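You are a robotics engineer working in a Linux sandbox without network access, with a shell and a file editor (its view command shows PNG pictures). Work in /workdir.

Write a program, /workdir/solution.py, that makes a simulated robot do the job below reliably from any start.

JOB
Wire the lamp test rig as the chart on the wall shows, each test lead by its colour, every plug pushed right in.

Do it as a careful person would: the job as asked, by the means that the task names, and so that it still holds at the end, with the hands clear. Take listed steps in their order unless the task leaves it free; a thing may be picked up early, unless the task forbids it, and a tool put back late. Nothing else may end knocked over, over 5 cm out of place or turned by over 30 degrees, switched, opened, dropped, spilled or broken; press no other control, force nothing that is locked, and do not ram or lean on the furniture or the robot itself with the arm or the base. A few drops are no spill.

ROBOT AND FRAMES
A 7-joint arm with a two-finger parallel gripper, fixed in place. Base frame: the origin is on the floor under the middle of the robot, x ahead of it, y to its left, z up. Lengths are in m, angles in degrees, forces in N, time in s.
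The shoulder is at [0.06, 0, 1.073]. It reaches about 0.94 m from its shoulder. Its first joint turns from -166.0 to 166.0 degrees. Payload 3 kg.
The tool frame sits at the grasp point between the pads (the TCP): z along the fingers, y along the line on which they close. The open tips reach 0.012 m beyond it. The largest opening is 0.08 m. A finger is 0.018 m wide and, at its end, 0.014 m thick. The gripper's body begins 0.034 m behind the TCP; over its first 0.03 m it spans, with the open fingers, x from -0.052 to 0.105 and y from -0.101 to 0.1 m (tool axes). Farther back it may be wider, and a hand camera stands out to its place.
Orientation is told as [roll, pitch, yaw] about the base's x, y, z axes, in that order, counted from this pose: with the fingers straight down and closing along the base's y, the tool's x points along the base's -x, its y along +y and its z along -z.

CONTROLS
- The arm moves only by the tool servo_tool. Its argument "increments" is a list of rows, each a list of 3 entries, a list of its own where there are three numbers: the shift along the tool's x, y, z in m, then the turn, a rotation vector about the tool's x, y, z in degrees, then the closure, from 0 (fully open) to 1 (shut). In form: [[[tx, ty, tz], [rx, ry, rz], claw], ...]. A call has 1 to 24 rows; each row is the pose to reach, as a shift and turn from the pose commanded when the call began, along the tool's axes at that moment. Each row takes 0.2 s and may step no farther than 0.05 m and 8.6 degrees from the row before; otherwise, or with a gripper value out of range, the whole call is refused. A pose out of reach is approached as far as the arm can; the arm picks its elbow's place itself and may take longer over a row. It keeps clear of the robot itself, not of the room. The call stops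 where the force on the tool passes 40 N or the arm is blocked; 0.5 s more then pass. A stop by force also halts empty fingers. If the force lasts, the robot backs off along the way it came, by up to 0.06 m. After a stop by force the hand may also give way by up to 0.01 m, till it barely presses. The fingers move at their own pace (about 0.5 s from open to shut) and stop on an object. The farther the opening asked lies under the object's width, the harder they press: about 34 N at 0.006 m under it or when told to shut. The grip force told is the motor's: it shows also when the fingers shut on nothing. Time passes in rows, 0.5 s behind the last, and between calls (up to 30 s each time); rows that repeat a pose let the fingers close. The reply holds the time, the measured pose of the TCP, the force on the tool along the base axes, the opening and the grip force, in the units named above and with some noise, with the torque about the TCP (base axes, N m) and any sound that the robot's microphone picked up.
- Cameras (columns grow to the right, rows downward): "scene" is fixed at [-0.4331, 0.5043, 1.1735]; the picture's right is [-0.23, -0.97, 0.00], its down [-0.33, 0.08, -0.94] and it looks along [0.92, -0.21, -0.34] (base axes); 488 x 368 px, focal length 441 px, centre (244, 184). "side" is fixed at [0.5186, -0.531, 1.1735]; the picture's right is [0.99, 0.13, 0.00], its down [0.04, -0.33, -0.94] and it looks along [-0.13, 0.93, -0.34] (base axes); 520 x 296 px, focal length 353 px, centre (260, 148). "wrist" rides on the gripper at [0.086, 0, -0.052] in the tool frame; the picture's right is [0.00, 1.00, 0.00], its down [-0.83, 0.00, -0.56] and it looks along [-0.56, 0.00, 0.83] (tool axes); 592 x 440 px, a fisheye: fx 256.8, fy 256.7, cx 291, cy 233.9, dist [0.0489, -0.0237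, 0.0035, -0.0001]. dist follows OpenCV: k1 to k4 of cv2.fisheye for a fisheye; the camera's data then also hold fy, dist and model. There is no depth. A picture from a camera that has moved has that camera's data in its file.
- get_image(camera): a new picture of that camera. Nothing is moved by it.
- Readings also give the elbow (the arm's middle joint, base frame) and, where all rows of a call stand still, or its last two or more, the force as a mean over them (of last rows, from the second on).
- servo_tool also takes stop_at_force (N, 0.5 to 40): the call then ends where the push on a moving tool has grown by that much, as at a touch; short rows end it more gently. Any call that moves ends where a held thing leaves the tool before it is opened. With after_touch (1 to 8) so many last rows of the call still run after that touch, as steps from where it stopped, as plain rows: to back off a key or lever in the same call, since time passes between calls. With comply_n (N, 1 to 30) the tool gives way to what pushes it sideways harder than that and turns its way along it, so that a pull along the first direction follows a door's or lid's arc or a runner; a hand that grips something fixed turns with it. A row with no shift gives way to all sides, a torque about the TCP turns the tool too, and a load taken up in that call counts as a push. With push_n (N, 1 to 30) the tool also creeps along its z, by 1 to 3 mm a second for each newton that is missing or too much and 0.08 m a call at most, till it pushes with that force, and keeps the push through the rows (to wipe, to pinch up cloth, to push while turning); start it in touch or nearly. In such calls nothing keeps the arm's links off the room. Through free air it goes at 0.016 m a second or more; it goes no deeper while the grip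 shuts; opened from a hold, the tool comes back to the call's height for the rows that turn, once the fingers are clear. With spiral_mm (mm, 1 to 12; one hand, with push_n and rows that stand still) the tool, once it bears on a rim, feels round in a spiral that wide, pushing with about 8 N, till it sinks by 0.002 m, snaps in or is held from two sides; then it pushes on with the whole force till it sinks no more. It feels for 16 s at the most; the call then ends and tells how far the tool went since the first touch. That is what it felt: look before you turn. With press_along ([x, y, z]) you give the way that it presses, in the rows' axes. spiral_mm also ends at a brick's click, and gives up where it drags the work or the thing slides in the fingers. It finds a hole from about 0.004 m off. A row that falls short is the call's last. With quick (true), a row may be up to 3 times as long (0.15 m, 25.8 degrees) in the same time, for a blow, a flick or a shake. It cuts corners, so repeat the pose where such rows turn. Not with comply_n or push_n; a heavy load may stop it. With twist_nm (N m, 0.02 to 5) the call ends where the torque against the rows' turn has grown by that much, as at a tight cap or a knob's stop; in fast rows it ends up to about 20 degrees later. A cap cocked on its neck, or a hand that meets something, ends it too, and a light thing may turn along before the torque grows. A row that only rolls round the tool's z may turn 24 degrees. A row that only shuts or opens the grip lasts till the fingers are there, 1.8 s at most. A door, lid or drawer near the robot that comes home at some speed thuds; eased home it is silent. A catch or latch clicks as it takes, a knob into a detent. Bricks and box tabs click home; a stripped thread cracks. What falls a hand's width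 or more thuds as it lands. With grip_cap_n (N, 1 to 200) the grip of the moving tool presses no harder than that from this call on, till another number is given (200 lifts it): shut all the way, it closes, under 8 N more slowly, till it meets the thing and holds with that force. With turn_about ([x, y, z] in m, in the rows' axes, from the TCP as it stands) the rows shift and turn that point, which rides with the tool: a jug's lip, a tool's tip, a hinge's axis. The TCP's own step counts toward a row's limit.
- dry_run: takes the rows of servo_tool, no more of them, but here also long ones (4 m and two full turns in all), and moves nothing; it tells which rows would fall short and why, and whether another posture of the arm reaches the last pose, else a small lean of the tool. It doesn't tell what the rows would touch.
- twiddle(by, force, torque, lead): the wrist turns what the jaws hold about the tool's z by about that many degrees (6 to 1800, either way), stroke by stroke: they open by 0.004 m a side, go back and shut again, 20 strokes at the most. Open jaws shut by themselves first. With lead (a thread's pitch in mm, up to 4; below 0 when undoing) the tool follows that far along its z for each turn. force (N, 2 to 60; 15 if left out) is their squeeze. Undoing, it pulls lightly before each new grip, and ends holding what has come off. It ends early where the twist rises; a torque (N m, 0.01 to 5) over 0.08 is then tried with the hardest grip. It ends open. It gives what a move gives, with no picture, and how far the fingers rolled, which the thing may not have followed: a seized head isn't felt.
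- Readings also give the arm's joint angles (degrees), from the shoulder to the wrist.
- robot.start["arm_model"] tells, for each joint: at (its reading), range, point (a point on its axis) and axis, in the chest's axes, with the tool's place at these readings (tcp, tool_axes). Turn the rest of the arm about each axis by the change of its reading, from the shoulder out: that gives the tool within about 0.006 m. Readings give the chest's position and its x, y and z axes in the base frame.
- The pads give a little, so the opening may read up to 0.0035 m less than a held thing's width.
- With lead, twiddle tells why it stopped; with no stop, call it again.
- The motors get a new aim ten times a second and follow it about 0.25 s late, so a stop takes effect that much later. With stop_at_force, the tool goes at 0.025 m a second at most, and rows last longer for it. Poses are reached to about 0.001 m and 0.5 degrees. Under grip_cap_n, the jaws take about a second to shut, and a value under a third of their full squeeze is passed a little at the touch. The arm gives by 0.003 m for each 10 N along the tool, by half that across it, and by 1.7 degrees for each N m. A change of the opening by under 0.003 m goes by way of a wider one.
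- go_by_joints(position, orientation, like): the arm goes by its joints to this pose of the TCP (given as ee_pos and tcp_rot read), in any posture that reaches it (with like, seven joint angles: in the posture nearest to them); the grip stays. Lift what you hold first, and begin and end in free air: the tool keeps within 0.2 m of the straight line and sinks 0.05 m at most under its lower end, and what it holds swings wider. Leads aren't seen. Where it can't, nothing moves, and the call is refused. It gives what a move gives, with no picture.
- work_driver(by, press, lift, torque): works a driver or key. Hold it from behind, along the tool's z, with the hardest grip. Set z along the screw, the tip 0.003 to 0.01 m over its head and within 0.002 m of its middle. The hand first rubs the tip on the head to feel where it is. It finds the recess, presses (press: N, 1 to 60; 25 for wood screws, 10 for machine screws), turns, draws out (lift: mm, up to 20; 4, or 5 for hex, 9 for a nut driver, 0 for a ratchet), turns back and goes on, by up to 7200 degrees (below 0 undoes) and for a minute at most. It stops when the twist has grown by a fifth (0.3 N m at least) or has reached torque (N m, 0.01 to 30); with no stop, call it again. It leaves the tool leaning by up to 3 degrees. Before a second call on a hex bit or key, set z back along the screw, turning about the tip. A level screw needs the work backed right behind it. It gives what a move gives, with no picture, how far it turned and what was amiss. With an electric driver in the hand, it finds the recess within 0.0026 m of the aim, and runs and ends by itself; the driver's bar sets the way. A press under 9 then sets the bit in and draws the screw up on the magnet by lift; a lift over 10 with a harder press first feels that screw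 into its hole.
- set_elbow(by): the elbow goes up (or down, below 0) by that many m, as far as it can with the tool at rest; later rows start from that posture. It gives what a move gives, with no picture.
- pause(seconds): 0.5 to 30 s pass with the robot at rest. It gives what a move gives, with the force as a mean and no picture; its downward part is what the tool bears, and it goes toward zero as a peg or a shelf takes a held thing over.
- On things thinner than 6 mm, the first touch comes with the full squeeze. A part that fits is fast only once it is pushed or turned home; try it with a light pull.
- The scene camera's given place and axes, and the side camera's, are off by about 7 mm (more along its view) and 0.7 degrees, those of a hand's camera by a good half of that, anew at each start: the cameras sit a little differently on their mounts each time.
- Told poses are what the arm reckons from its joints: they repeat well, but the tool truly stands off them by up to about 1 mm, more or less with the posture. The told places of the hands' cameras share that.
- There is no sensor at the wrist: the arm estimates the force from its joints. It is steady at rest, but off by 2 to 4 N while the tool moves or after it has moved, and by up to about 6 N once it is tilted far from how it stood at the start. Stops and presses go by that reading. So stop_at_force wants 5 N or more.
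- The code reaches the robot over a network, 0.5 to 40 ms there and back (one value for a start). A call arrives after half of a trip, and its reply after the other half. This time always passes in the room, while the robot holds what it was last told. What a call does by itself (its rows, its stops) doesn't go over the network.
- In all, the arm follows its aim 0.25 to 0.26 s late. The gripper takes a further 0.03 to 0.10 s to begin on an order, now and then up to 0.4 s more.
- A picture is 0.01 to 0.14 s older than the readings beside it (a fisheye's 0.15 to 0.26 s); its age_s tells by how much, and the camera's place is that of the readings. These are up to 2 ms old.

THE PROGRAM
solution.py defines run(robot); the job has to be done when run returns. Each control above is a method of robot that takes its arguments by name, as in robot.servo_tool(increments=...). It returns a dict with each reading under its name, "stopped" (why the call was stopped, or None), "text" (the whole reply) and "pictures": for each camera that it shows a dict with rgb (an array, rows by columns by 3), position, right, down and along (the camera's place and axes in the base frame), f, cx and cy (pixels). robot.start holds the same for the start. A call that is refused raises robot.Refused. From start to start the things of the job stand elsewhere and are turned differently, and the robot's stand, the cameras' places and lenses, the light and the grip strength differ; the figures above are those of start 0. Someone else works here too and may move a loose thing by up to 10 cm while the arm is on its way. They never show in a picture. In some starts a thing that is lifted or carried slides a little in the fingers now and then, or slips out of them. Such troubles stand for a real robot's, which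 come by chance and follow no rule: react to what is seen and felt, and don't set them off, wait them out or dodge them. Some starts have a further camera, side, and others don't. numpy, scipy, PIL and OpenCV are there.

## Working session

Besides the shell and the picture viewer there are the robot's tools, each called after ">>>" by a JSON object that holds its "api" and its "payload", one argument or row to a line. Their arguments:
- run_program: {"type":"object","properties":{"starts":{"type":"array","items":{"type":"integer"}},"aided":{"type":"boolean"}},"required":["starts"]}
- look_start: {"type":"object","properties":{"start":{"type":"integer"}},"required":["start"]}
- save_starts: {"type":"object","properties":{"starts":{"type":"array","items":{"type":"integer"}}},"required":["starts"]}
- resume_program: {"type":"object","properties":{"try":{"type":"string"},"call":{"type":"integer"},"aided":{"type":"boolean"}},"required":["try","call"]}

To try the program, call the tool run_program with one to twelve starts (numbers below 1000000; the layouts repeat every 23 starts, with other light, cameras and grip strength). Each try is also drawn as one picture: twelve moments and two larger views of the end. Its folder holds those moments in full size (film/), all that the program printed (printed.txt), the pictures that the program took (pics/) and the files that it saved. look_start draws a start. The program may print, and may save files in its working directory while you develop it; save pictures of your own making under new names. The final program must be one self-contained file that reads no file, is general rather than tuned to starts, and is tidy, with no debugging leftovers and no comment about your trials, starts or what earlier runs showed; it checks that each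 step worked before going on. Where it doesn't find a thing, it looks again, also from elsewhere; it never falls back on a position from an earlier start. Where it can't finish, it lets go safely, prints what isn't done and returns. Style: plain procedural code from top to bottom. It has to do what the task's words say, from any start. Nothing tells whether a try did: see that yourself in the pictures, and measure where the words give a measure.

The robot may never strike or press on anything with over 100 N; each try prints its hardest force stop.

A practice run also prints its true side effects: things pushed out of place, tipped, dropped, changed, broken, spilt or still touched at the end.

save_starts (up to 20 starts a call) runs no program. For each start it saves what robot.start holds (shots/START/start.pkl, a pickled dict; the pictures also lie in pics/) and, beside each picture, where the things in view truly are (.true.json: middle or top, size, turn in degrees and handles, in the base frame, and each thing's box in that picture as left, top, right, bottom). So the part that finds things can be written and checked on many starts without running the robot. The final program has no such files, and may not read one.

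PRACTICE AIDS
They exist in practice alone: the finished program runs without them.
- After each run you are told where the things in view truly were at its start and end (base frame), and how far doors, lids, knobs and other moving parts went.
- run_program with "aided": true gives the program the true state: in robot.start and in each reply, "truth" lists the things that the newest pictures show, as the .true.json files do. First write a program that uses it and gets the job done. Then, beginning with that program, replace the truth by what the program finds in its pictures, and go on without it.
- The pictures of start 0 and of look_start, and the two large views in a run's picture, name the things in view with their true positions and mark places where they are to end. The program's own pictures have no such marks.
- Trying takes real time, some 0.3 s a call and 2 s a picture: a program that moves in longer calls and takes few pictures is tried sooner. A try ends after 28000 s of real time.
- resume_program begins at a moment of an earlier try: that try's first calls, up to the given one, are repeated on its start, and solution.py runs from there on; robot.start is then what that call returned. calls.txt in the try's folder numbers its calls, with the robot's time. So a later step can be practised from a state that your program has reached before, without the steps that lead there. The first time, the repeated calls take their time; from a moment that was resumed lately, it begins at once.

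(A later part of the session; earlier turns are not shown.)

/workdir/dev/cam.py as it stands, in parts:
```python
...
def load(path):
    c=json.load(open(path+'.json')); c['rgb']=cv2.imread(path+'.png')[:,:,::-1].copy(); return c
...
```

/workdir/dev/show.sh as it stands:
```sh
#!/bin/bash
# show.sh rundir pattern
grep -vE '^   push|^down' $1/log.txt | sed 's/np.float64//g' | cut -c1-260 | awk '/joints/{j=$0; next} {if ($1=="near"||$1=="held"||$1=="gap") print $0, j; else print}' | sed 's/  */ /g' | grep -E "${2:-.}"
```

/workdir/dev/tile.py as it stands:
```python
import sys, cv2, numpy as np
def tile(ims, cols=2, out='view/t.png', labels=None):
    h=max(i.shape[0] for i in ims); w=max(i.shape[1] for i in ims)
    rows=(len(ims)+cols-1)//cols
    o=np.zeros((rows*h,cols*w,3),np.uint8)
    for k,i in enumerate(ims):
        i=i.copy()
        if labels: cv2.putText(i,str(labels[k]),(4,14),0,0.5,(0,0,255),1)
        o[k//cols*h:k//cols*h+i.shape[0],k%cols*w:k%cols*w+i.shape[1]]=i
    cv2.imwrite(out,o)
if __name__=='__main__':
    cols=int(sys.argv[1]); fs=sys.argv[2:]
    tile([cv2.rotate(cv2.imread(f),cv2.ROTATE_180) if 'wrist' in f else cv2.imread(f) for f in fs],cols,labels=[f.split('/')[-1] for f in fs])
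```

```bash
cd /workdir && dev/show.sh runs/014_start29 '==|STOP|SHORT|outcome|gap|again|free|held|shut' | cut -c1-170
```

```text
 STOP stopped in row 8: the force on the tool changed by as much as was aske [ 0.309 -0.15 0.013]
== next black LAMP - 0.0 56.5
shut 0.0117 39.4 0.0
held black [ 0.3 1.2 -0.5 -0.5 0.1] 0.47 tilt 23.4 joints [ 40 32 -13 120 64 14 -76]
outcome home
gap 5 black 0.0 0.67 0.66 joints [ 58 35 -36 99 25 53 -33]
== next red SUPPLY + 0.0 97.4
shut 0.0115 39.4 0.0001
held red [ 0.7 1. -0.8 -0.1 0.1] 0.58 tilt 23.9 joints [ 74 29 -13 133 15 -3 4]
outcome partly
gap 0 red 5.5 0.58 0.99 joints [ 78 29 -22 104 14 49 5]
again home
gap 0 red 0.3 0.56 0.99 joints [ 80 30 -24 104 15 50 4]
== next red METER A 0.0 156.1
shut 0.011 38.9 -0.0001
held red [ 0.8 1.2 -0.2 -0.1 0.3] 0.59 tilt 23.0 joints [ 36 27 3 136 -9 -6 3]
outcome home
gap 2 red 0.5 0.58 0.99 joints [ 37 25 7 108 -4 47 2]
== next black SUPPLY - 0.0 199.6
shut 0.011 38.9 0.0003
held black [ 0.5 1.7 -0.4 0. -0.1] 0.54 tilt 23.4 joints [ 69 28 -12 133 -4 -4 19]
outcome partly
gap 1 black 5.2 0.83 0.51 joints [ 54 26 -1 107 0 47 8]
again home
gap 1 black 0.3 0.79 0.55 joints [ 53 26 1 106 0 48 9]
== next blue LUX IN 0.0 256.8
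shut 0.0115 39.4 0.0005
held blue [ 0.2 1.4 -0.8 0.1 -0.3] 0.42 tilt 23.9 joints [ 8 43 -1 98 37 24 -69]
outcome home
gap 8 blue 0.3 0.55 1.0 joints [ 23 48 -17 70 14 64 -40]
== next blue LAMP SENSOR 0.0 299.8
shut 0.011 39.0 0.0004
held blue [ 1.1 1.1 -0.6 -0.6 -1.6] 0.32 tilt 23.6 joints [ 30 34 -8 116 57 15 -76]
outcome home
gap 7 blue 0.3 0.57 1.0 joints [ 43 41 -31 88 24 57 -40]
== next yellow METER COM 1.96 340.6
shut 0.0114 38.3 0.0006
 SHORT [(0.005), (0.645)] [0.5208, 0.3426, 0.8188] [0.0, -19.6, 45.6] [52.4, 27.8, -9.7, 129.1, 52.3, 6.1, -52.3] []
held yellow [ 0.5 5.1 -5.4 -0.4 -1. ] 0.62 tilt 25.2 joints [ 51 28 -8 129 54 6 -54]
 SHORT [(0.012), (1.689)] [0.5442, 0.3404, 0.7928] [1.2, -24.8, 45.7] [33.5, 34.0, 9.2, 122.3, 69.2, -1.6, -75.5] []
 STOP stopped in row 1: the force on the tool passed its limit at 46 N (the [ 0.247 -0.057 0.05 ]
outcome down
 SHORT [(0.009), (1.289)] [0.443, 0.3186, 0.8196] [-0.8, -20.1, 47.2] [43.3, 21.0, 6.7, 140.6, 67.1, -4.2, -65.6] []
 STOP stopped in row 11: the force on the tool changed by as much as was ask [ 0.189 -0.147 0.018]
 STOP stopped in row 4: the force on the tool passed its limit at 51 N (the [ 0.207 -0.13 0.137]
 STOP stopped in row 3: the force on the tool passed its limit at 51 N (the [ 0.206 -0.125 0.15 ]
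== next yellow LAMP + 0.0 375.8
 STOP stopped in row 7: the force on the tool changed by as much as was aske [ 0.274 -0.109 0.017]
shut 0.0109 37.8 0.0033
held yellow [ 0.5 2.1 11. 0.1 1.4] 0.48 tilt 12.2 joints [ 40 32 -13 120 64 14 -75]
outcome down
== next yellow METER COM 0.3 404.1
shut 0.0115 38.8 0.0005
held yellow [ 0.2 1.6 -1.7 -0.1 0. ] 0.35 tilt 24.5 joints [ 54 29 -11 126 67 5 -65]
outcome partly
gap 4 yellow 1.8 0.6 1.0 joints [ 68 32 -38 105 25 51 -26]
again home
gap 4 yellow 1.0 0.61 1.0 joints [ 66 32 -35 104 23 51 -25]
== next yellow LAMP + 2.44 458.3
shut 0.011 39.2 -0.0003
held yellow [ 1.6 0.4 -7.4 -0.1 -0.5] 0.49 tilt 30.3 joints [ 49 34 -23 119 72 18 -80]
held yellow [ 1.5 0. 0.5 -0.2 -0.4] 0.43 tilt 29.8 joints [ 43 33 -17 118 92 16 -101]
held yellow [ 1. -0.1 0.3 -0.1 -0.7] 0.4 tilt 29.5 joints [ 44 33 -17 118 92 16 -100]
held yellow [ 1. -0.1 -0.1 -0.6 -0.6] 0.48 tilt 29.6 joints [ 43 33 -16 119 90 15 -99]
outcome home
gap 6 yellow 1.3 0.58 1.0 joints [ 58 42 -43 94 32 58 -41]
gap 0 red 0.0 0.53 0.98 joints [ 95 35 -41 102 28 53 -3]
gap 1 black 0.8 0.04 -0.01 joints [ 90 33 -41 105 28 52 -9]
gap 2 red 0.8 0.58 0.99 joints [ 83 33 -43 107 29 52 -19]
gap 4 yellow 1.0 0.61 1.0 joints [ 74 35 -44 105 30 52 -29]
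gap 5 black 0.8 0.68 0.57 joints [ 63 38 -42 98 31 56 -36]
gap 6 yellow 1.0 0.57 1.0 joints [ 58 42 -43 94 32 57 -40]
gap 7 blue 0.3 0.57 1.0 joints [ 51 45 -42 87 33 61 -44]
gap 8 blue 0.3 0.55 1.0 joints [ 37 54 -39 69 33 67 -48]
== next black SUPPLY - 1.44 566.5
shut 0.011 39.0 0.0002
held black [ 0.3 0.4 -0.8 -0.3 0.2] 0.56 tilt 23.5 joints [ 88 32 -22 128 55 2 -29]
outcome partly
gap 1 black 6.0 0.83 0.49 joints [ 93 35 -44 105 30 52 -10]
again home
gap 1 black 0.3 0.8 0.49 joints [ 95 36 -47 105 32 53 -12]
gap 0 red 0.0 0.59 0.99 joints [ 99 38 -46 102 33 54 -6]
gap 1 black 0.3 0.78 0.51 joints [ 95 36 -47 105 32 53 -12]
gap 2 red 0.5 0.57 0.99 joints [ 87 35 -48 107 33 53 -21]
gap 4 yellow 0.8 0.61 1.0 joints [ 77 37 -48 104 34 54 -31]
gap 5 black 0.5 0.55 0.85 joints [ 67 41 -48 98 35 57 -39]
gap 6 yellow 1.0 0.59 1.0 joints [ 60 44 -46 93 36 59 -42]
gap 7 blue 0.3 0.56 1.0 joints [ 54 47 -46 87 37 62 -46]
gap 8 blue 0.3 0.53 1.0 joints [ 39 56 -43 69 37 69 -49]
```

```bash
cd /workdir && tail -22 runs/014_start24/log.txt | cut -c1-250; tail -25 runs/014_start24/calls.txt | cut -c1-200; ls runs/014_start24/pics | tail -8; ls runs/014_start24/film
```

```text
   joints [ 17  21  33 120 -16  44  14]
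gap 4 yellow 0.8 0.61 1.0
   push [ 1.   0.   0.   0.  10.5] [0.2 0. ] [0. 0.]
   push [ 0.8 13.9  5.   0.1 10.5] [0.1 0.1] [-0.5  2.3]
   push [ 0.8 21.8  7.8  0.2 10.5] [-0.  0.] [-0.5  3.4]
again home
   joints [ 12  22  38 119 -20  45  17]
gap 4 yellow 1.0 0.59 1.0
   POSTURE [  2 -11  42 141  10  48  -9] [  2 -11  42 141  10  48  -9] [  2 -11  42 141  10  48  -9] 227.5
   joints [  2 -11  42 141  10  48  -9]
loose red(0.076,-0.140,-0,0.76) red(0.168,-0.142,1,0.78) black(0.219,-0.054,-0,0.93) yellow(0.402,-0.149,-42,0.82) blue(0.555,-0.055,-32,0.91)
== next blue LAMP SENSOR 0.0 228.9
   joints [ 14  28   0 129 -49   0  49]
near blue(0.553,-0.056,-31,0.74)
   err along -2.2 side 0.3 z 0.7 yaw 1
grasp 23.0 -31 0.026 0.02 0.0
down [0.3 0.8 2.7] [0.6, 0.3, 7.0]
   STOP stopped in row 1: the force on the tool passed its limit at 53 N (the  [ 0.549 -0.063  0.02 ]
shut 0.01 0.0 0.0051
outcome lost
   SHORT [np.float64(0.005), np.float64(0.571)] [0.6093, 0.1996, 0.8252] [0.7, -23.2, 13.6] [12.5, 27.9, 0.8, 129.4, -48.3, -0.7, 47.8] []
   joints [ -8  26  40 115 -23  47   0]
171 217.6 s servo_tool
172 219.1 s servo_tool
173 220.0 s servo_tool
174 221.3 s servo_tool
175 223.7 s servo_tool
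176 225.1 s pause
177 225.1 s get_image
178 226.7 s servo_tool
179 227.5 s set_elbow
180 228.9 s pause
181 228.9 s get_image
182 232.7 s servo_tool
183 234.1 s pause
184 234.1 s get_image
185 235.8 s servo_tool
186 237.1 s servo_tool
187 238.8 s servo_tool
188 239.5 s servo_tool
189 241.0 s servo_tool
190 243.2 s servo_tool
191 243.9 s servo_tool
192 244.7 s servo_tool
193 246.8 s servo_tool
194 248.2 s pause
195 248.2 s get_image
206_wrist.json
206_wrist.png
211_wrist.json
211_wrist.png
214_wrist.json
214_wrist.png
226_wrist.json
226_wrist.png
00_0s.png
01_19s.png
02_39s.png
03_56s.png
04_76s.png
05_92s.png
06_106s.png
07_128s.png
08_152s.png
09_182s.png
10_214s.png
11_248s.png
```

```bash
cd /workdir && python3 dev/tile.py 2 runs/014_start24/pics/211_wrist.png runs/014_start24/pics/214_wrist.png runs/014_start24/pics/226_wrist.png runs/014_start24/film/11_248s.png
```

```text
(no output)
```

View /workdir/view/t.png

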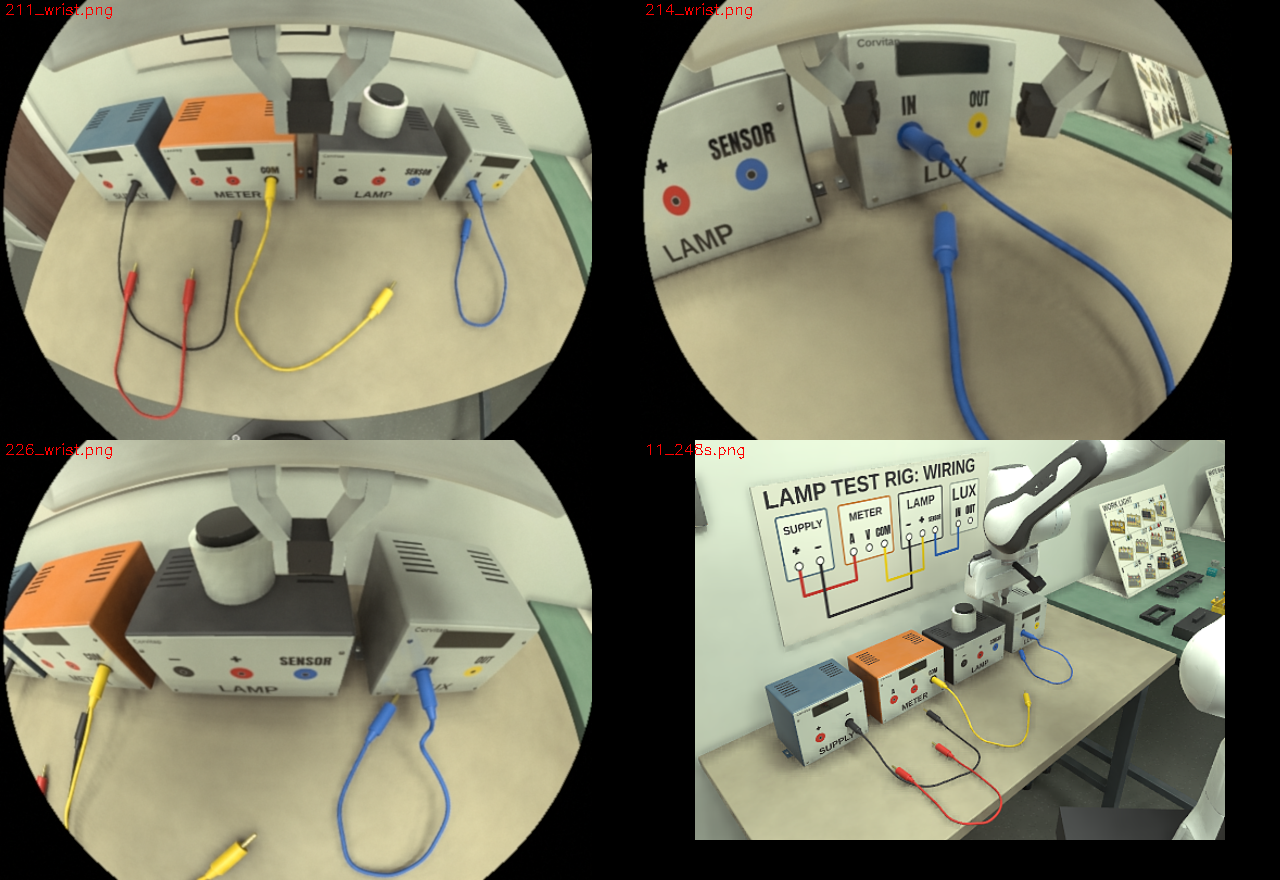

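```bash
cd /workdir && grep -nE 'loose|==|grasp|near|STOP|SHORT' runs/014_start29/log.txt | cut -c1-220 | sed -n 20,50p; python3 - <<'E'
import glob,json
for f in sorted(glob.glob('runs/014_start29/pics/*_wrist.json')):
    c=json.load(open(f)); print(f.split('/')[-1][:3],[round(x,2) for x in c['position']],end=' | ')
E
ls runs/014_start29/film
```

```text
129:near blue(0.535,-0.156,1,0.63)
131:grasp 23.0 1 0.026 0.02 0.0
151:loose yellow(0.191,-0.133,-7,0.81) yellow(0.260,-0.123,6,0.83) blue(0.437,-0.156,42,0.75)
152:== next blue LAMP SENSOR 0.0 299.8
154:near blue(0.436,-0.156,41,0.69)
156:grasp 23.0 41 0.026 0.02 0.0
175:loose yellow(0.191,-0.133,-7,0.81) yellow(0.259,-0.123,6,0.82)
176:== next yellow METER COM 1.96 340.6
178:near yellow(0.190,-0.133,-7,0.66)
180:grasp 20.0 3 0.029 0.024 2.06
183:   SHORT [np.float64(0.005), np.float64(0.645)] [0.5208, 0.3426, 0.8188] [0.0, -19.6, 45.6] [52.4, 27.8, -9.7, 129.1, 52.3, 6.1, -52.3] []
186:   SHORT [np.float64(0.012), np.float64(1.689)] [0.5442, 0.3404, 0.7928] [1.2, -24.8, 45.7] [33.5, 34.0, 9.2, 122.3, 69.2, -1.6, -75.5] []
187:   STOP stopped in row 1: the force on the tool passed its limit at 46 N (the  [ 0.247 -0.057  0.05 ]
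189:   SHORT [np.float64(0.009), np.float64(1.289)] [0.443, 0.3186, 0.8196] [-0.8, -20.1, 47.2] [43.3, 21.0, 6.7, 140.6, 67.1, -4.2, -65.6] []
190:   STOP stopped in row 11: the force on the tool changed by as much as was ask [ 0.189 -0.147  0.018]
191:   STOP stopped in row 4: the force on the tool passed its limit at 51 N (the  [ 0.207 -0.13   0.137]
192:   STOP stopped in row 3: the force on the tool passed its limit at 51 N (the  [ 0.206 -0.125  0.15 ]
194:loose yellow(0.182,-0.127,13,0.84) yellow(0.271,-0.099,20,0.85)
195:== next yellow LAMP + 0.0 375.8
197:near yellow(0.271,-0.100,20,0.61)
199:grasp 23.0 20 0.026 0.02 0.0
200:   STOP stopped in row 7: the force on the tool changed by as much as was aske [ 0.274 -0.109  0.017]
208:loose yellow(0.185,-0.127,26,0.85) yellow(0.265,-0.101,28,0.86)
209:== next yellow METER COM 0.3 404.1
211:near yellow(0.185,-0.127,26,0.74)
213:grasp 23.0 26 0.021 0.02 0.3
237:loose yellow(0.267,-0.101,27,0.83)
238:== next yellow LAMP + 2.44 458.3
240:near yellow(0.266,-0.102,27,0.75)
242:grasp 23.0 47 0.026 0.029 2.44
294:loose black(0.325,-0.071,-52,0.88)
000 [0.32, 0.01, 1.14] | 003 [0.36, 0.2, 1.0] | 008 [0.39, 0.3, 0.97] | 012 [0.39, 0.32, 0.96] | 016 [0.48, 0.19, 0.93] | 019 [0.57, 0.14, 0.95] | 023 [0.64, 0.05, 0.95] | 026 [0.64, 0.07, 0.85] | 030 [0.49, 0.22, 0.84] | 034 [0.34, 0.38, 0.84] | 039 [0.47, 0.19, 1.04] | 050 [0.47, 0.19, 1.04] | 054 [0.52, 0.17, 0.83] | 064 [0.56, 0.17, 0.83] | 086 [0.59, 0.24, 0.97] | 091 [0.47, 0.19, 1.04] | 095 [0.31, 0.43, 0.83] | 105 [0.3, 0.42, 0.83] | 124 [0.34, 0.49, 0.97] | 143 [0.34, 0.49, 0.97] | 148 [0.47, 0.19, 1.04] | 151 [0.33, 0.35, 0.83] | 164 [0.42, 0.31, 0.83] | 186 [0.45, 0.38, 0.97] | 189 [0.47, 0.19, 1.04] | 192 [0.43, 0.31, 0.83] | 205 [0.31, 0.42, 0.83] | 222 [0.38, 0.45, 0.97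] | 237 [0.38, 0.45, 0.97] | 241 [0.47, 0.19, 1.04] | 244 [0.6, -0.01, 0.83] | 256 [0.7, 0.02, 0.83] | 275 [0.74, 0.1, 0.97] | 280 [0.47, 0.19, 1.04] | 283 [0.6, 0.03, 0.83] | 291 [0.59, 0.13, 0.83] | 312 [0.67, 0.17, 0.97] | 316 [0.47, 0.19, 1.04] | 319 [0.37, 0.25, 0.84] | 331 [0.45, 0.27, 0.84] | 345 [0.41, 0.26, 0.93] | 348 [0.48, 0.2, 0.84] | 357 [0.56, 0.17, 0.84] | 367 [0.47, 0.19, 1.04] | 370 [0.41, 0.24, 0.83] | 380 [0.46, 0.27, 0.83] | 398 [0.53, 0.3, 0.97] | 410 [0.53, 0.3, 0.97] | 415 [0.47, 0.19, 1.04] | 418 [0.52, 0.19, 0.83] | 429 [0.56, 0.17, 0.83] | 442 [0.55, 0.17, 0.82] | 455 [0.55, 0.17, 0.82] | 468 [0.55, 0.16, 0.82] | 486 [0.63, 0.2, 0.97] | 489 [0.34, 0.49, 0.97] | 492 [0.38, 0.45, 0.97] | 495 [0.45, 0.38, 0.97] | 498 [0.53, 0.3, 0.97] | 501 [0.59, 0.24, 0.97] | 504 [0.63, 0.2, 0.97] | 507 [0.67, 0.17, 0.97] | 510 [0.74, 0.1, 0.97] | 515 [0.47, 0.19, 1.04] | 518 [0.48, 0.24, 0.83] | 526 [0.31, 0.42, 0.83] | 543 [0.38, 0.45, 0.97] | 559 [0.38, 0.45, 0.97] | 562 [0.34, 0.49, 0.97] | 565 [0.38, 0.45, 0.97] | 569 [0.45, 0.38, 0.97] | 572 [0.53, 0.3, 0.97] | 575 [0.59, 0.24, 0.97] | 578 [0.63, 0.2, 0.97] | 581 [0.67, 0.17, 0.97] | 584 [0.74, 0.1, 0.97] | 00_0s.png
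01_39s.png
02_60s.png
03_95s.png
04_120s.png
05_165s.png
06_206s.png
07_284s.png
08_352s.png
09_481s.png
10_564s.png
11_648s.png
```

```bash
cd /workdir && R=runs/014_start29; python3 dev/tile.py 3 $R/pics/316_wrist.png $R/pics/319_wrist.png $R/pics/331_wrist.png $R/film/08_352s.png $R/pics/345_wrist.png $R/pics/367_wrist.png
```

```text
(no output)
```

View /workdir/view/t.png

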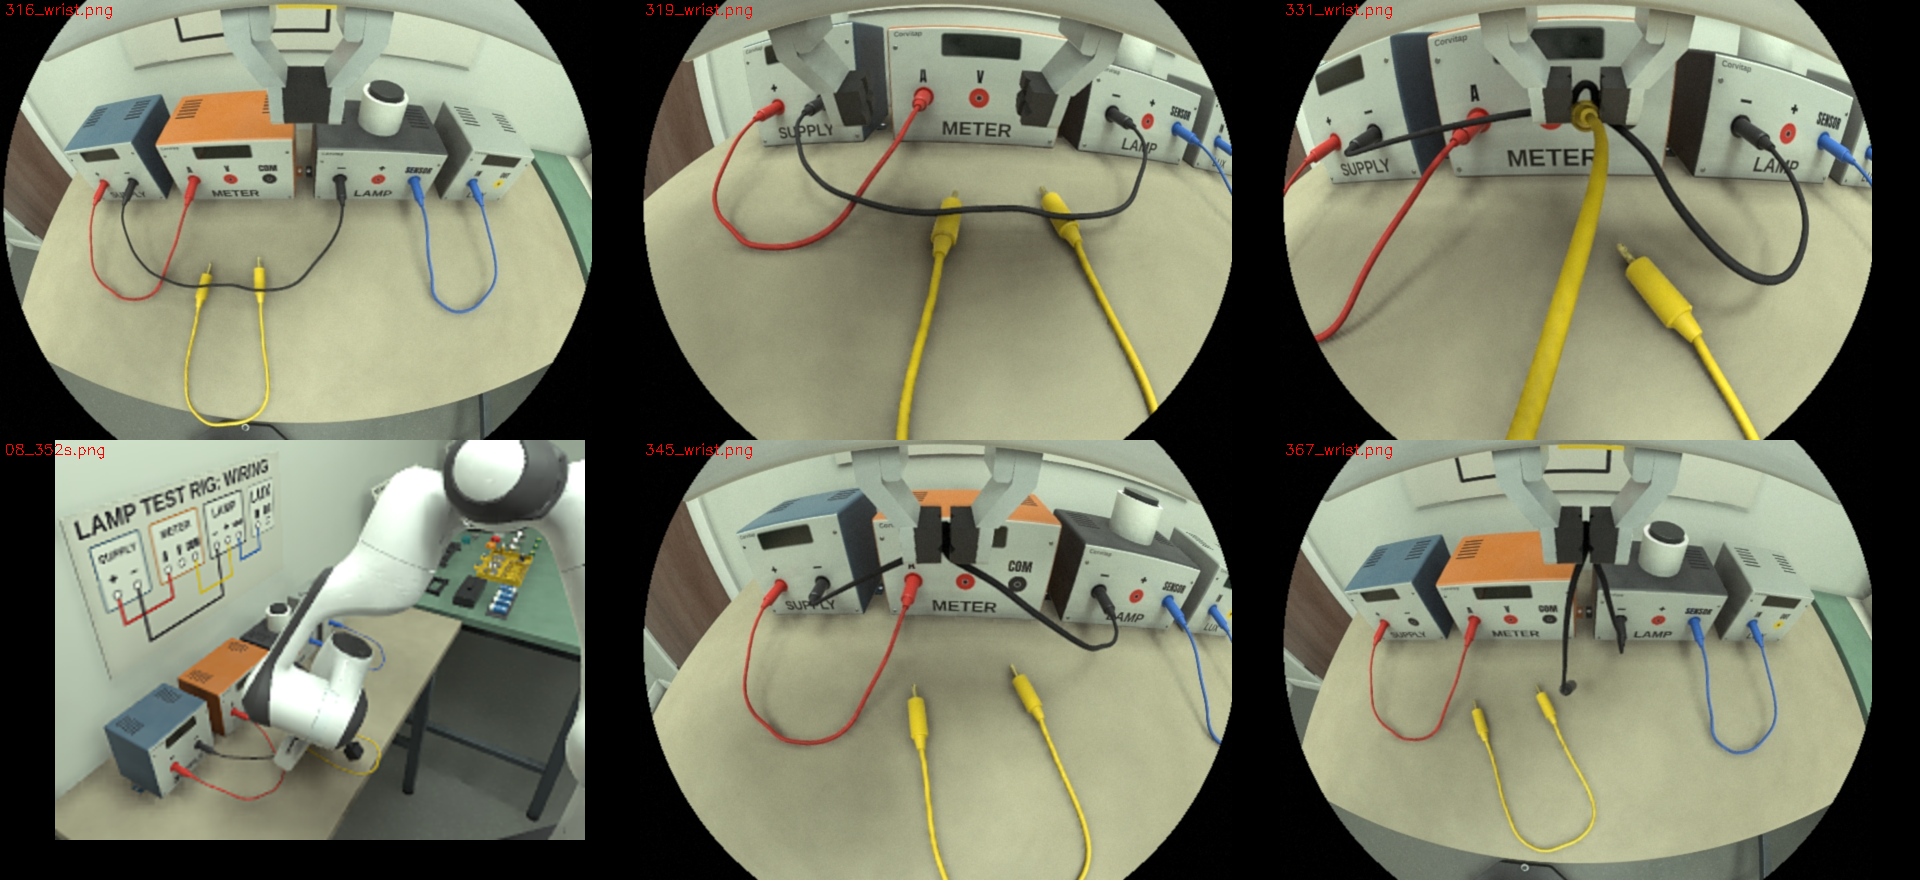

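```bash
cd /workdir && cat > dev/overs.py <<'E'
import sys,glob,json,cv2,numpy as np
sys.path.insert(0,'/workdir/dev')
from tile import tile
ims=[];labs=[]
for d in sys.argv[1:]:
    for f in sorted(glob.glob(d+'/pics/*_wrist.json')):
        c=json.load(open(f))
        if c['position'][2]>1.02 and not f.endswith('000_wrist.json'):
            im=cv2.rotate(cv2.imread(f.replace('.json','.png')),cv2.ROTATE_180)[130:430,50:550]
            ims.append(cv2.resize(im,None,fx=0.78,fy=0.78,interpolation=cv2.INTER_AREA)); labs.append(d.split('start')[-1]+':'+f.split('/')[-1][:3])
tile(ims[1:],4,labels=labs[1:])
E
python3 - <<'E'
import sys,cv2,glob
sys.path.insert(0,'/workdir/dev')
from tile import tile
ims=[];l=[]
for s in (25,26,27,28,29,30,31):
    f=sorted(glob.glob(f'runs/014_start{s}/film/11_*'))[0]
    ims.append(cv2.imread(f)[100:400,0:480]); l.append(s)
tile(ims,3,labels=l)
E
```

```text
(no output)
```

View /workdir/view/t.png

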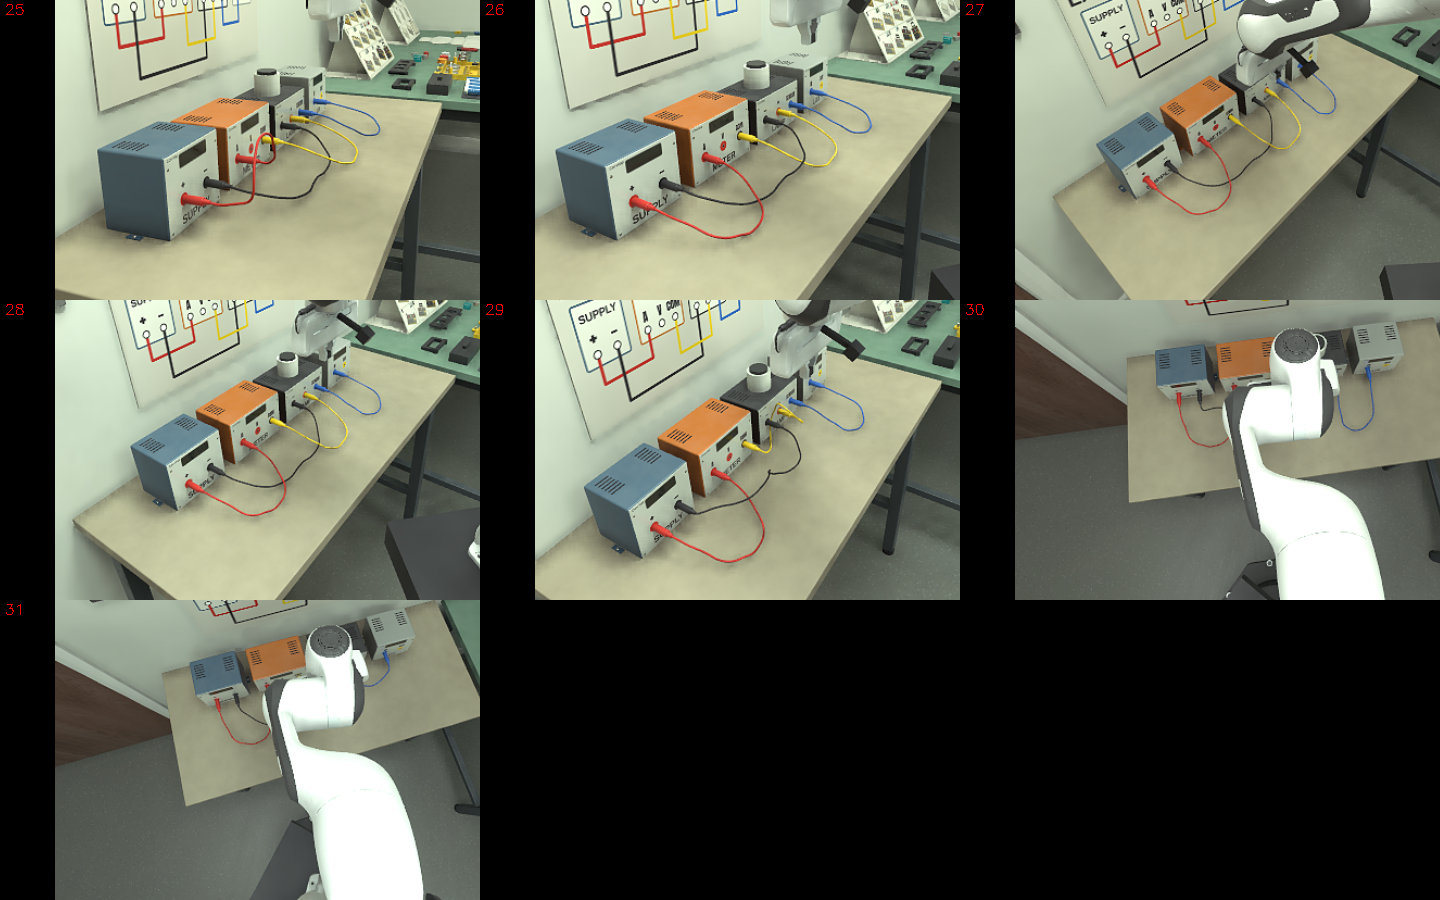

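```bash
cd /workdir && python3 dev/overs.py runs/014_start25 runs/014_start30 && cp view/t.png view/a.png && python3 dev/overs.py runs/014_start28 runs/014_start31
```

```text
(no output)
```

View /workdir/view/a.png

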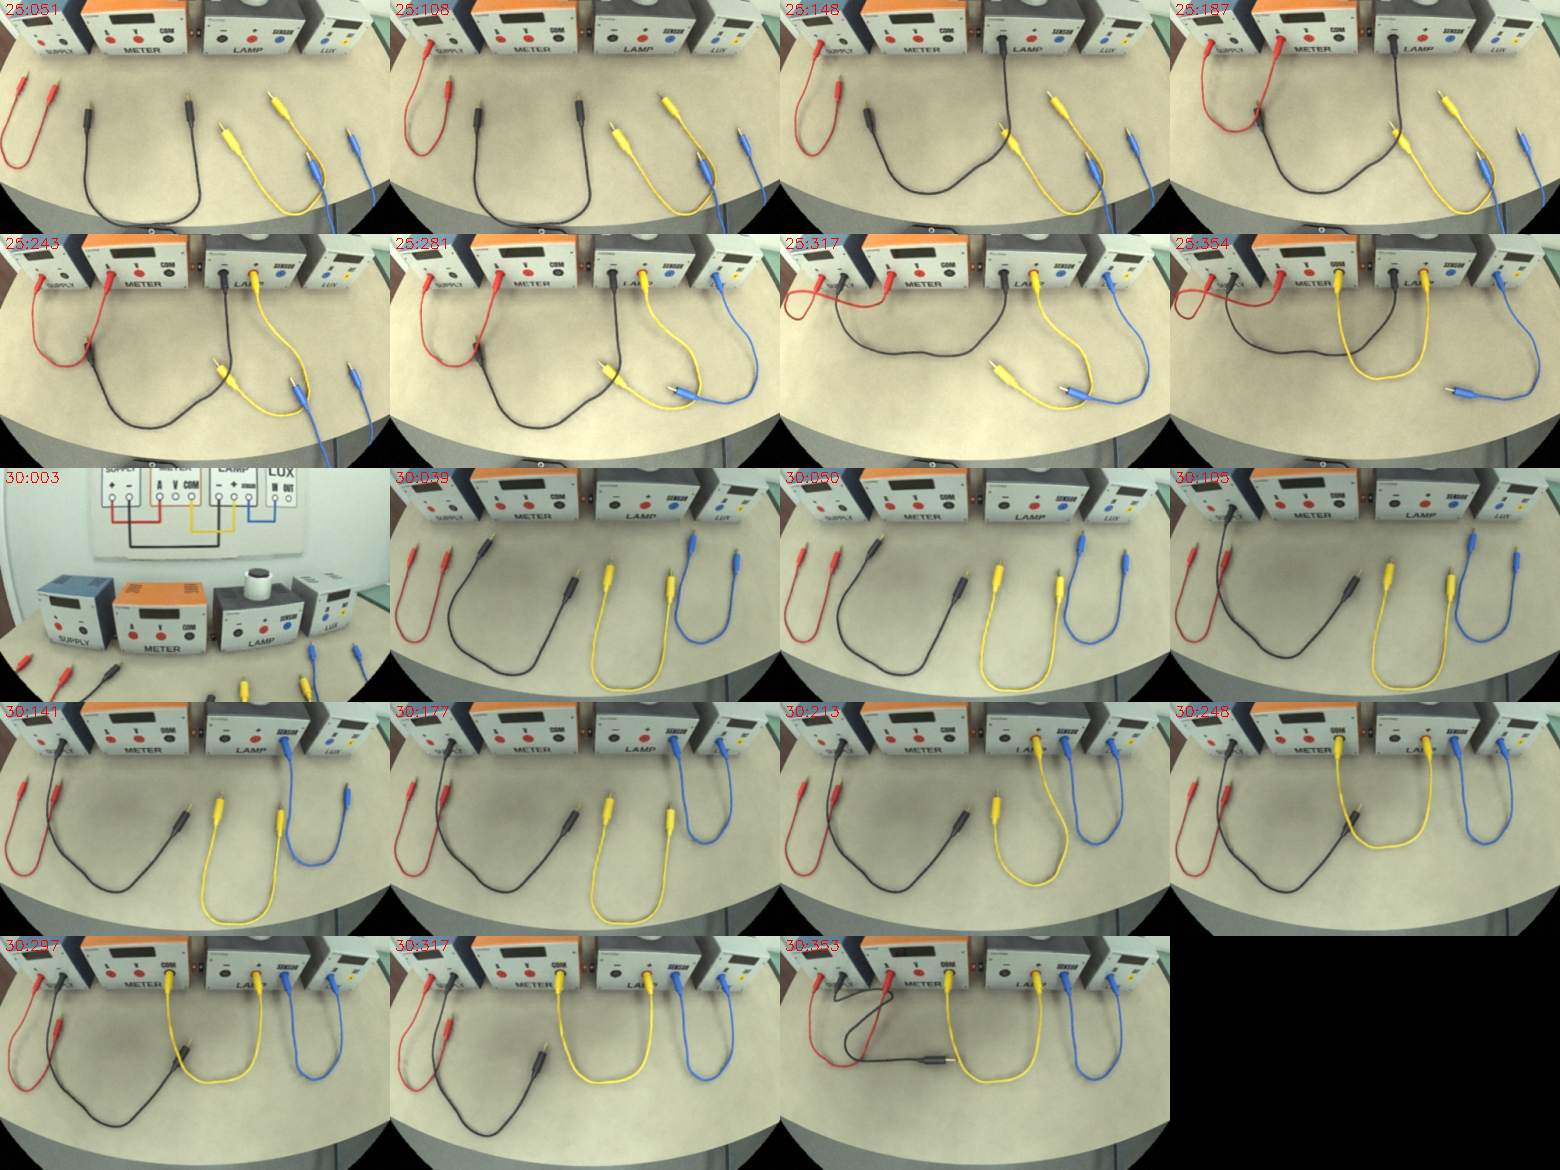

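View /workdir/view/t.png

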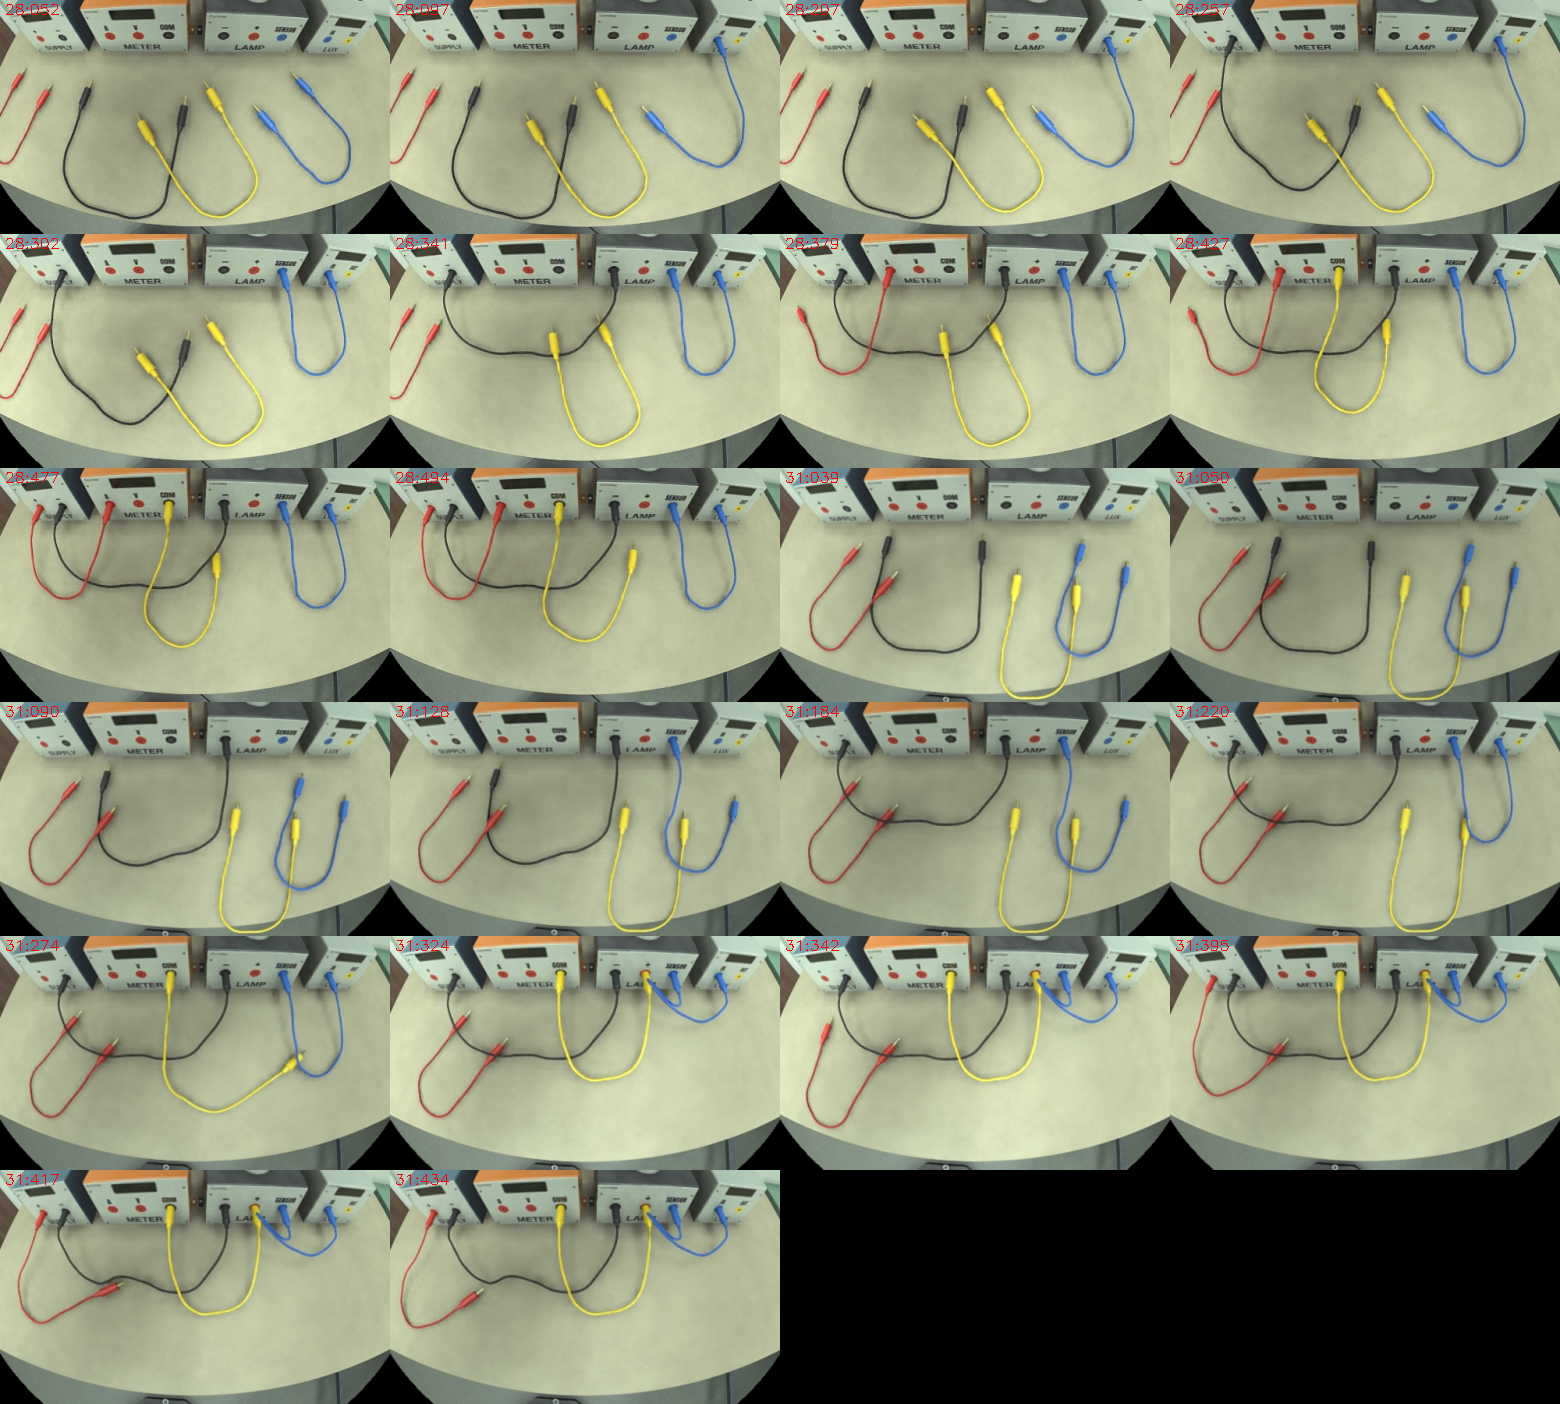

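```bash
cd /workdir && awk '/== next yellow/{c++} c==1' runs/014_start28/log.txt | sed 's/np.float64//g' | cut -c1-150 | sed -n 1,62p
```

```text
== next yellow LAMP + 0.0 104.0
   joints [  68   22  -30  137   86   22 -110]
near yellow(0.342,-0.093,27,0.76)
   err along -0.2 side -1.5 z 1.3 yaw 0
grasp 23.0 27 0.026 0.02 0.0
down [-0.  -0.3  0.2] [-0.2, 1.4, 1.3]
shut 0.0115 45.0 0.0004
   joints [ 69  28 -31 131  90  14 -88]
held yellow [ 0.6 -0.3 -6.7 -1.2 -0.2] 0.46 tilt 29.7
   push [20.5  0.   0.   0.  33. ] [-0.4  0.2] [0. 0.]
   push [16.  -0.2  5.   4.5 33. ] [-0.1 -0.1] [-0.6  0. ]
   push [15.8  5.2  7.8  4.7 33. ] [ 0.1 -0.2] [-0.9 -0.8]
   push [15.6 15.6 10.6  5.  33. ] [ 0.5 -0.7] [-2.8  1.3]
   joints [  67   28  -30  130  111   15 -109]
held yellow [ 0.5 -0.   0.2 -1.5 -0.1] 0.37 tilt 29.5
   push [20.4  0.   0.   0.  33.5] [-0.  -0.7] [0. 0.]
   push [16.1  0.8  5.   4.3 33.5] [-0.1 -0.7] [-0.5 -0.8]
   push [15.4  6.8  7.8  5.1 33.5] [-0.  -0.9] [-0.8 -0.2]
   push [15.2 12.4 10.6  5.2 33.5] [ 0.1 -1.2] [-1.5  0.2]
   joints [  67   28  -29  130  110   15 -108]
held yellow [ 0.3  0.3  0.5 -1.2 -0. ] 0.35 tilt 29.1
   push [20.8  0.   0.   0.  34. ] [0.1 2.5] [0. 0.]
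   push [16.6 -0.1  5.   4.2 34. ] [-0.2  2.5] [-0.6  0.2]
   push [15.1  2.   7.8  5.7 34. ] [0.1 2.4] [-0.6  0.3]
   push [15.  11.4 10.6  5.9 34. ] [0.4 2.2] [-2.   0.9]
   joints [  68   28  -30  130  110   15 -107]
held yellow [ 0.3 -0.1 -0.4 -1.2 -0.1] 0.38 tilt 29.4
   push [20.6  0.   0.   0.  34.5] [ 0.5 -2. ] [0. 0.]
   push [15.5  0.4  5.   5.1 34.5] [ 0.2 -2.6] [ 0.3 -0.4]
   push [14.5  3.8  7.8  6.2 34.5] [ 0.4 -2.5] [-0.8 -0.8]
   push [14.2 13.7 10.6  6.4 34.5] [ 0.8 -3. ] [-2.4  1.4]
   joints [  67   28  -30  130  111   15 -109]
held yellow [ 0.3 -0.2  0.5 -1.1  0. ] 0.37 tilt 28.9
   push [21.2  0.   0.   0.  35. ] [2.3 0. ] [0. 0.]
   push [16.1  0.1  5.   5.1 35. ] [ 2.7 -0.3] [ 0.1 -0.8]
   push [14.2  2.9  7.8  6.9 35. ] [ 2.6 -0.3] [ 0.9 -0.3]
   push [14.2 10.7 10.6  7.  35. ] [ 2.7 -0.4] [-1.3  0.8]
   joints [  68   28  -30  130  110   15 -108]
held yellow [ 0.2  0.1 -0.4 -1.3 -0. ] 0.37 tilt 29.3
   push [21.4  0.   0.   0.  35. ] [-2.7  0.4] [0. 0.]
   push [15.7 -1.2  5.   5.7 35. ] [-2.   0.3] [-0.5  0.8]
   push [14.3  0.6  7.8  7.1 35. ] [-1.9  0.2] [ 0.4 -0.3]
   push [14.1  9.  10.6  7.4 35. ] [-1.7  0.2] [-1.6  0.5]
   push [14.  15.3 13.4  7.4 35. ] [-1.5  0. ] [-2.2  1.5]
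outcome down
   POSTURE [ 93 -13 -55 140 -14  49   4] [ 60  -8 -22 140  -4  48  -4] [ 60  -8 -22 140  -4  48  -4] 216.0
   joints [ 60  -8 -22 140  -4  48  -4]
loose red(-0.066,-0.077,-13,0.71) red(0.029,-0.108,-14,0.72) black(0.124,-0.097,-5,0.92) black(0.293,-0.122,-9,0.92) yellow(0.240,-0.145,47,0.88) yell
== next black SUPPLY - 0.0 217.4
   joints [ 91  23 -31 147 -16  -9  41]
near black(0.123,-0.097,-8,0.67)
   err along 1.3 side -0.9 z 1.3 yaw -0
grasp 23.0 -8 0.026 0.02 0.0
down [-0.1  0.5 -0.2] [0.0, 0.8, 1.3]
shut 0.0115 44.6 -0.0002
   joints [ 92  28 -24 136 -12  -2  40]
held black [-0.3 -0.3  0.2 -1.2 -0.2] 0.56 tilt 22.9
   push [21.  0.  0.  0. 15.] [-0.2 -0.6] [0. 0.]
   push [15.8  0.6  5.   5.2 15. ] [-0.1 -0.4] [-1.2 -0.7]
   push [14.   3.2  7.8  7.  15. ] [-0.3 -0.8] [-2.8 -0.8]
   push [11.3  3.1 10.6  9.8 15. ] [-0.9 -0.4] [-3.7 -0.7]
   push [ 6.5  3.7 15.6 14.5 15. ] [-1.  -0.1] [-2.8 -0.7]
```

```bash
cd /workdir && dev/show.sh runs/014_start31 '==|STOP|SHORT|outcome|free|held|shut|grasp' | cut -c1-150 | sed -n 20,70p; echo; dev/show.sh runs/014_start30 '==|STOP|SHORT|free' | cut -c1-250
```

```text
held blue [ 0.6 0.1 -2.4 0.1 -0. ] 0.4 tilt 25.4 joints [ 27 41 -16 104 56 26 -79]
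outcome home
== next yellow METER COM 0.0 234.3
grasp 23.0 -14 0.026 0.02 0.0
shut 0.0119 22.9 -0.0004
held yellow [ 0.8 -0.4 -2.5 0.2 -0. ] 0.38 tilt 25.6 joints [ 13 42 41 112 109 -26 -120]
outcome home
 SHORT [(0.065), (19.602)] [0.5328, 0.3813, 0.856] [-0.3, -19.6, 45.0] [24.1, 42.7, 22.4, 88.9, 155.5, -32.9, -168.0] ['out of reach, approached as fa
 SHORT [(0.064), (19.601)] [0.5328, 0.3818, 0.8574] [-0.2, -19.6, 45.0] [27.6, 42.0, 16.7, 88.1, 163.0, -32.5, -173.8] ['out of reach, approached as f
== next yellow LAMP + 0.86 297.4
grasp 23.0 -67 0.026 0.024 0.56
shut 0.0112 22.7 0.0007
held yellow [ 1.4 1.4 6.6 -0.5 -5.5] 0.37 tilt 16.8 joints [ -2 34 23 127 -37 1 6]
held yellow [ 1. -1.8 -7.1 0.4 -0.9] 0.45 tilt 23.9 joints [ -3 33 26 125 -34 11 4]
outcome home
== free red 0.07 352.3
free [ 0.061 -0.106 0.015] [ 0.018 -0.131 0.005] 0.032 False
grasp 12.0 -30 None 0.013 0.07
shut 0.0024 22.9 0.0004
== next red SUPPLY + 0.0 378.4
grasp 23.0 -5 0.026 0.02 0.0
shut 0.0119 23.3 0.0001
held red [ 1.3 0.3 -1. 0. 0.3] 0.57 tilt 24.0 joints [ 64 30 -7 126 -47 3 60]
outcome partly
== next red METER A 2.34 437.8
grasp 23.0 -64 0.021 0.035 2.44
shut 0.0119 23.1 0.0012
held red [ 1. 1.9 2.4 -0.5 0.1] 0.5 tilt 20.4 joints [ 39 28 1 131 -44 -3 39]
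outcome down
== free red 0.07 469.7
free [ 0.14 -0.147 0.015] [ 0.088 -0.181 0.005] 0.032 False
grasp 12.0 -65 None 0.013 0.07
shut 0.0024 23.0 -0.0002
== next red METER A 0.0 494.2
grasp 23.0 -48 0.026 0.02 0.0
shut 0.0112 22.8 -0.0003
held red [ 1.5 -0.5 -0.9 0.1 -0.9] 0.59 tilt 24.1 joints [ 40 28 -1 132 -47 -4 42]
outcome home

 STOP stopped in row 8: the force on the tool changed by as much as was aske [ 0.31 -0.077 0.013]
== next black SUPPLY - 0.0 54.7
== next blue LAMP SENSOR 0.16 110.7
== next blue LUX IN 0.0 148.8
 SHORT [(0.007), (2.1)] [0.8293, 0.2611, 0.9093] [0.0, -2.1, 45.0] [21.0, 74.6, -10.6, 22.5, 11.3, 81.4, -28.2] ['out of reach, approached as far as the arm can: row 4 (row 4: the arm is stretched; short by 0.007 m and 2.0 degrees)']
 SHORT [(0.007), (2.202)] [0.8295, 0.2613, 0.9095] [0.1, -2.2, 45.0] [21.0, 74.6, -10.6, 22.7, 11.4, 81.2, -28.3] ['out of reach, approached as far as the arm can: row 1 (row 1: the arm is stretched; short by 0.007 m and 2.0 degrees)']
== next yellow LAMP + 0.0 188.8
== next yellow METER COM 0.0 227.2
== next red SUPPLY + 0.96 264.7
== free black 0.07 321.8
free [ 0.273 -0.153 0.014] [ 0.238 -0.171 0.005] 0.032 False
== next red METER A 0.0 347.3
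== next black LAMP - 0.0 388.4
 SHORT [(0.025), (0.076)] [0.8149, 0.281, 0.9151] [0.0, 0.0, 45.1] [15.4, 72.9, 19.3, 25.5, -18.5, 83.0, -21.4] ['out of reach, approached as far as the arm can: row 4 (row 4: the arm is stretched; short by 0.025 m and 0.0 degrees)']
 SHORT [(0.024), (0.076)] [0.8153, 0.28, 0.9152] [0.0, 0.0, 45.1] [15.3, 72.7, 19.2, 25.8, -18.4, 82.8, -21.5] ['out of reach, approached as far as the arm can: row 1 (row 1: the arm is stretched; short by 0.024 m and 0.0 degrees)']
```

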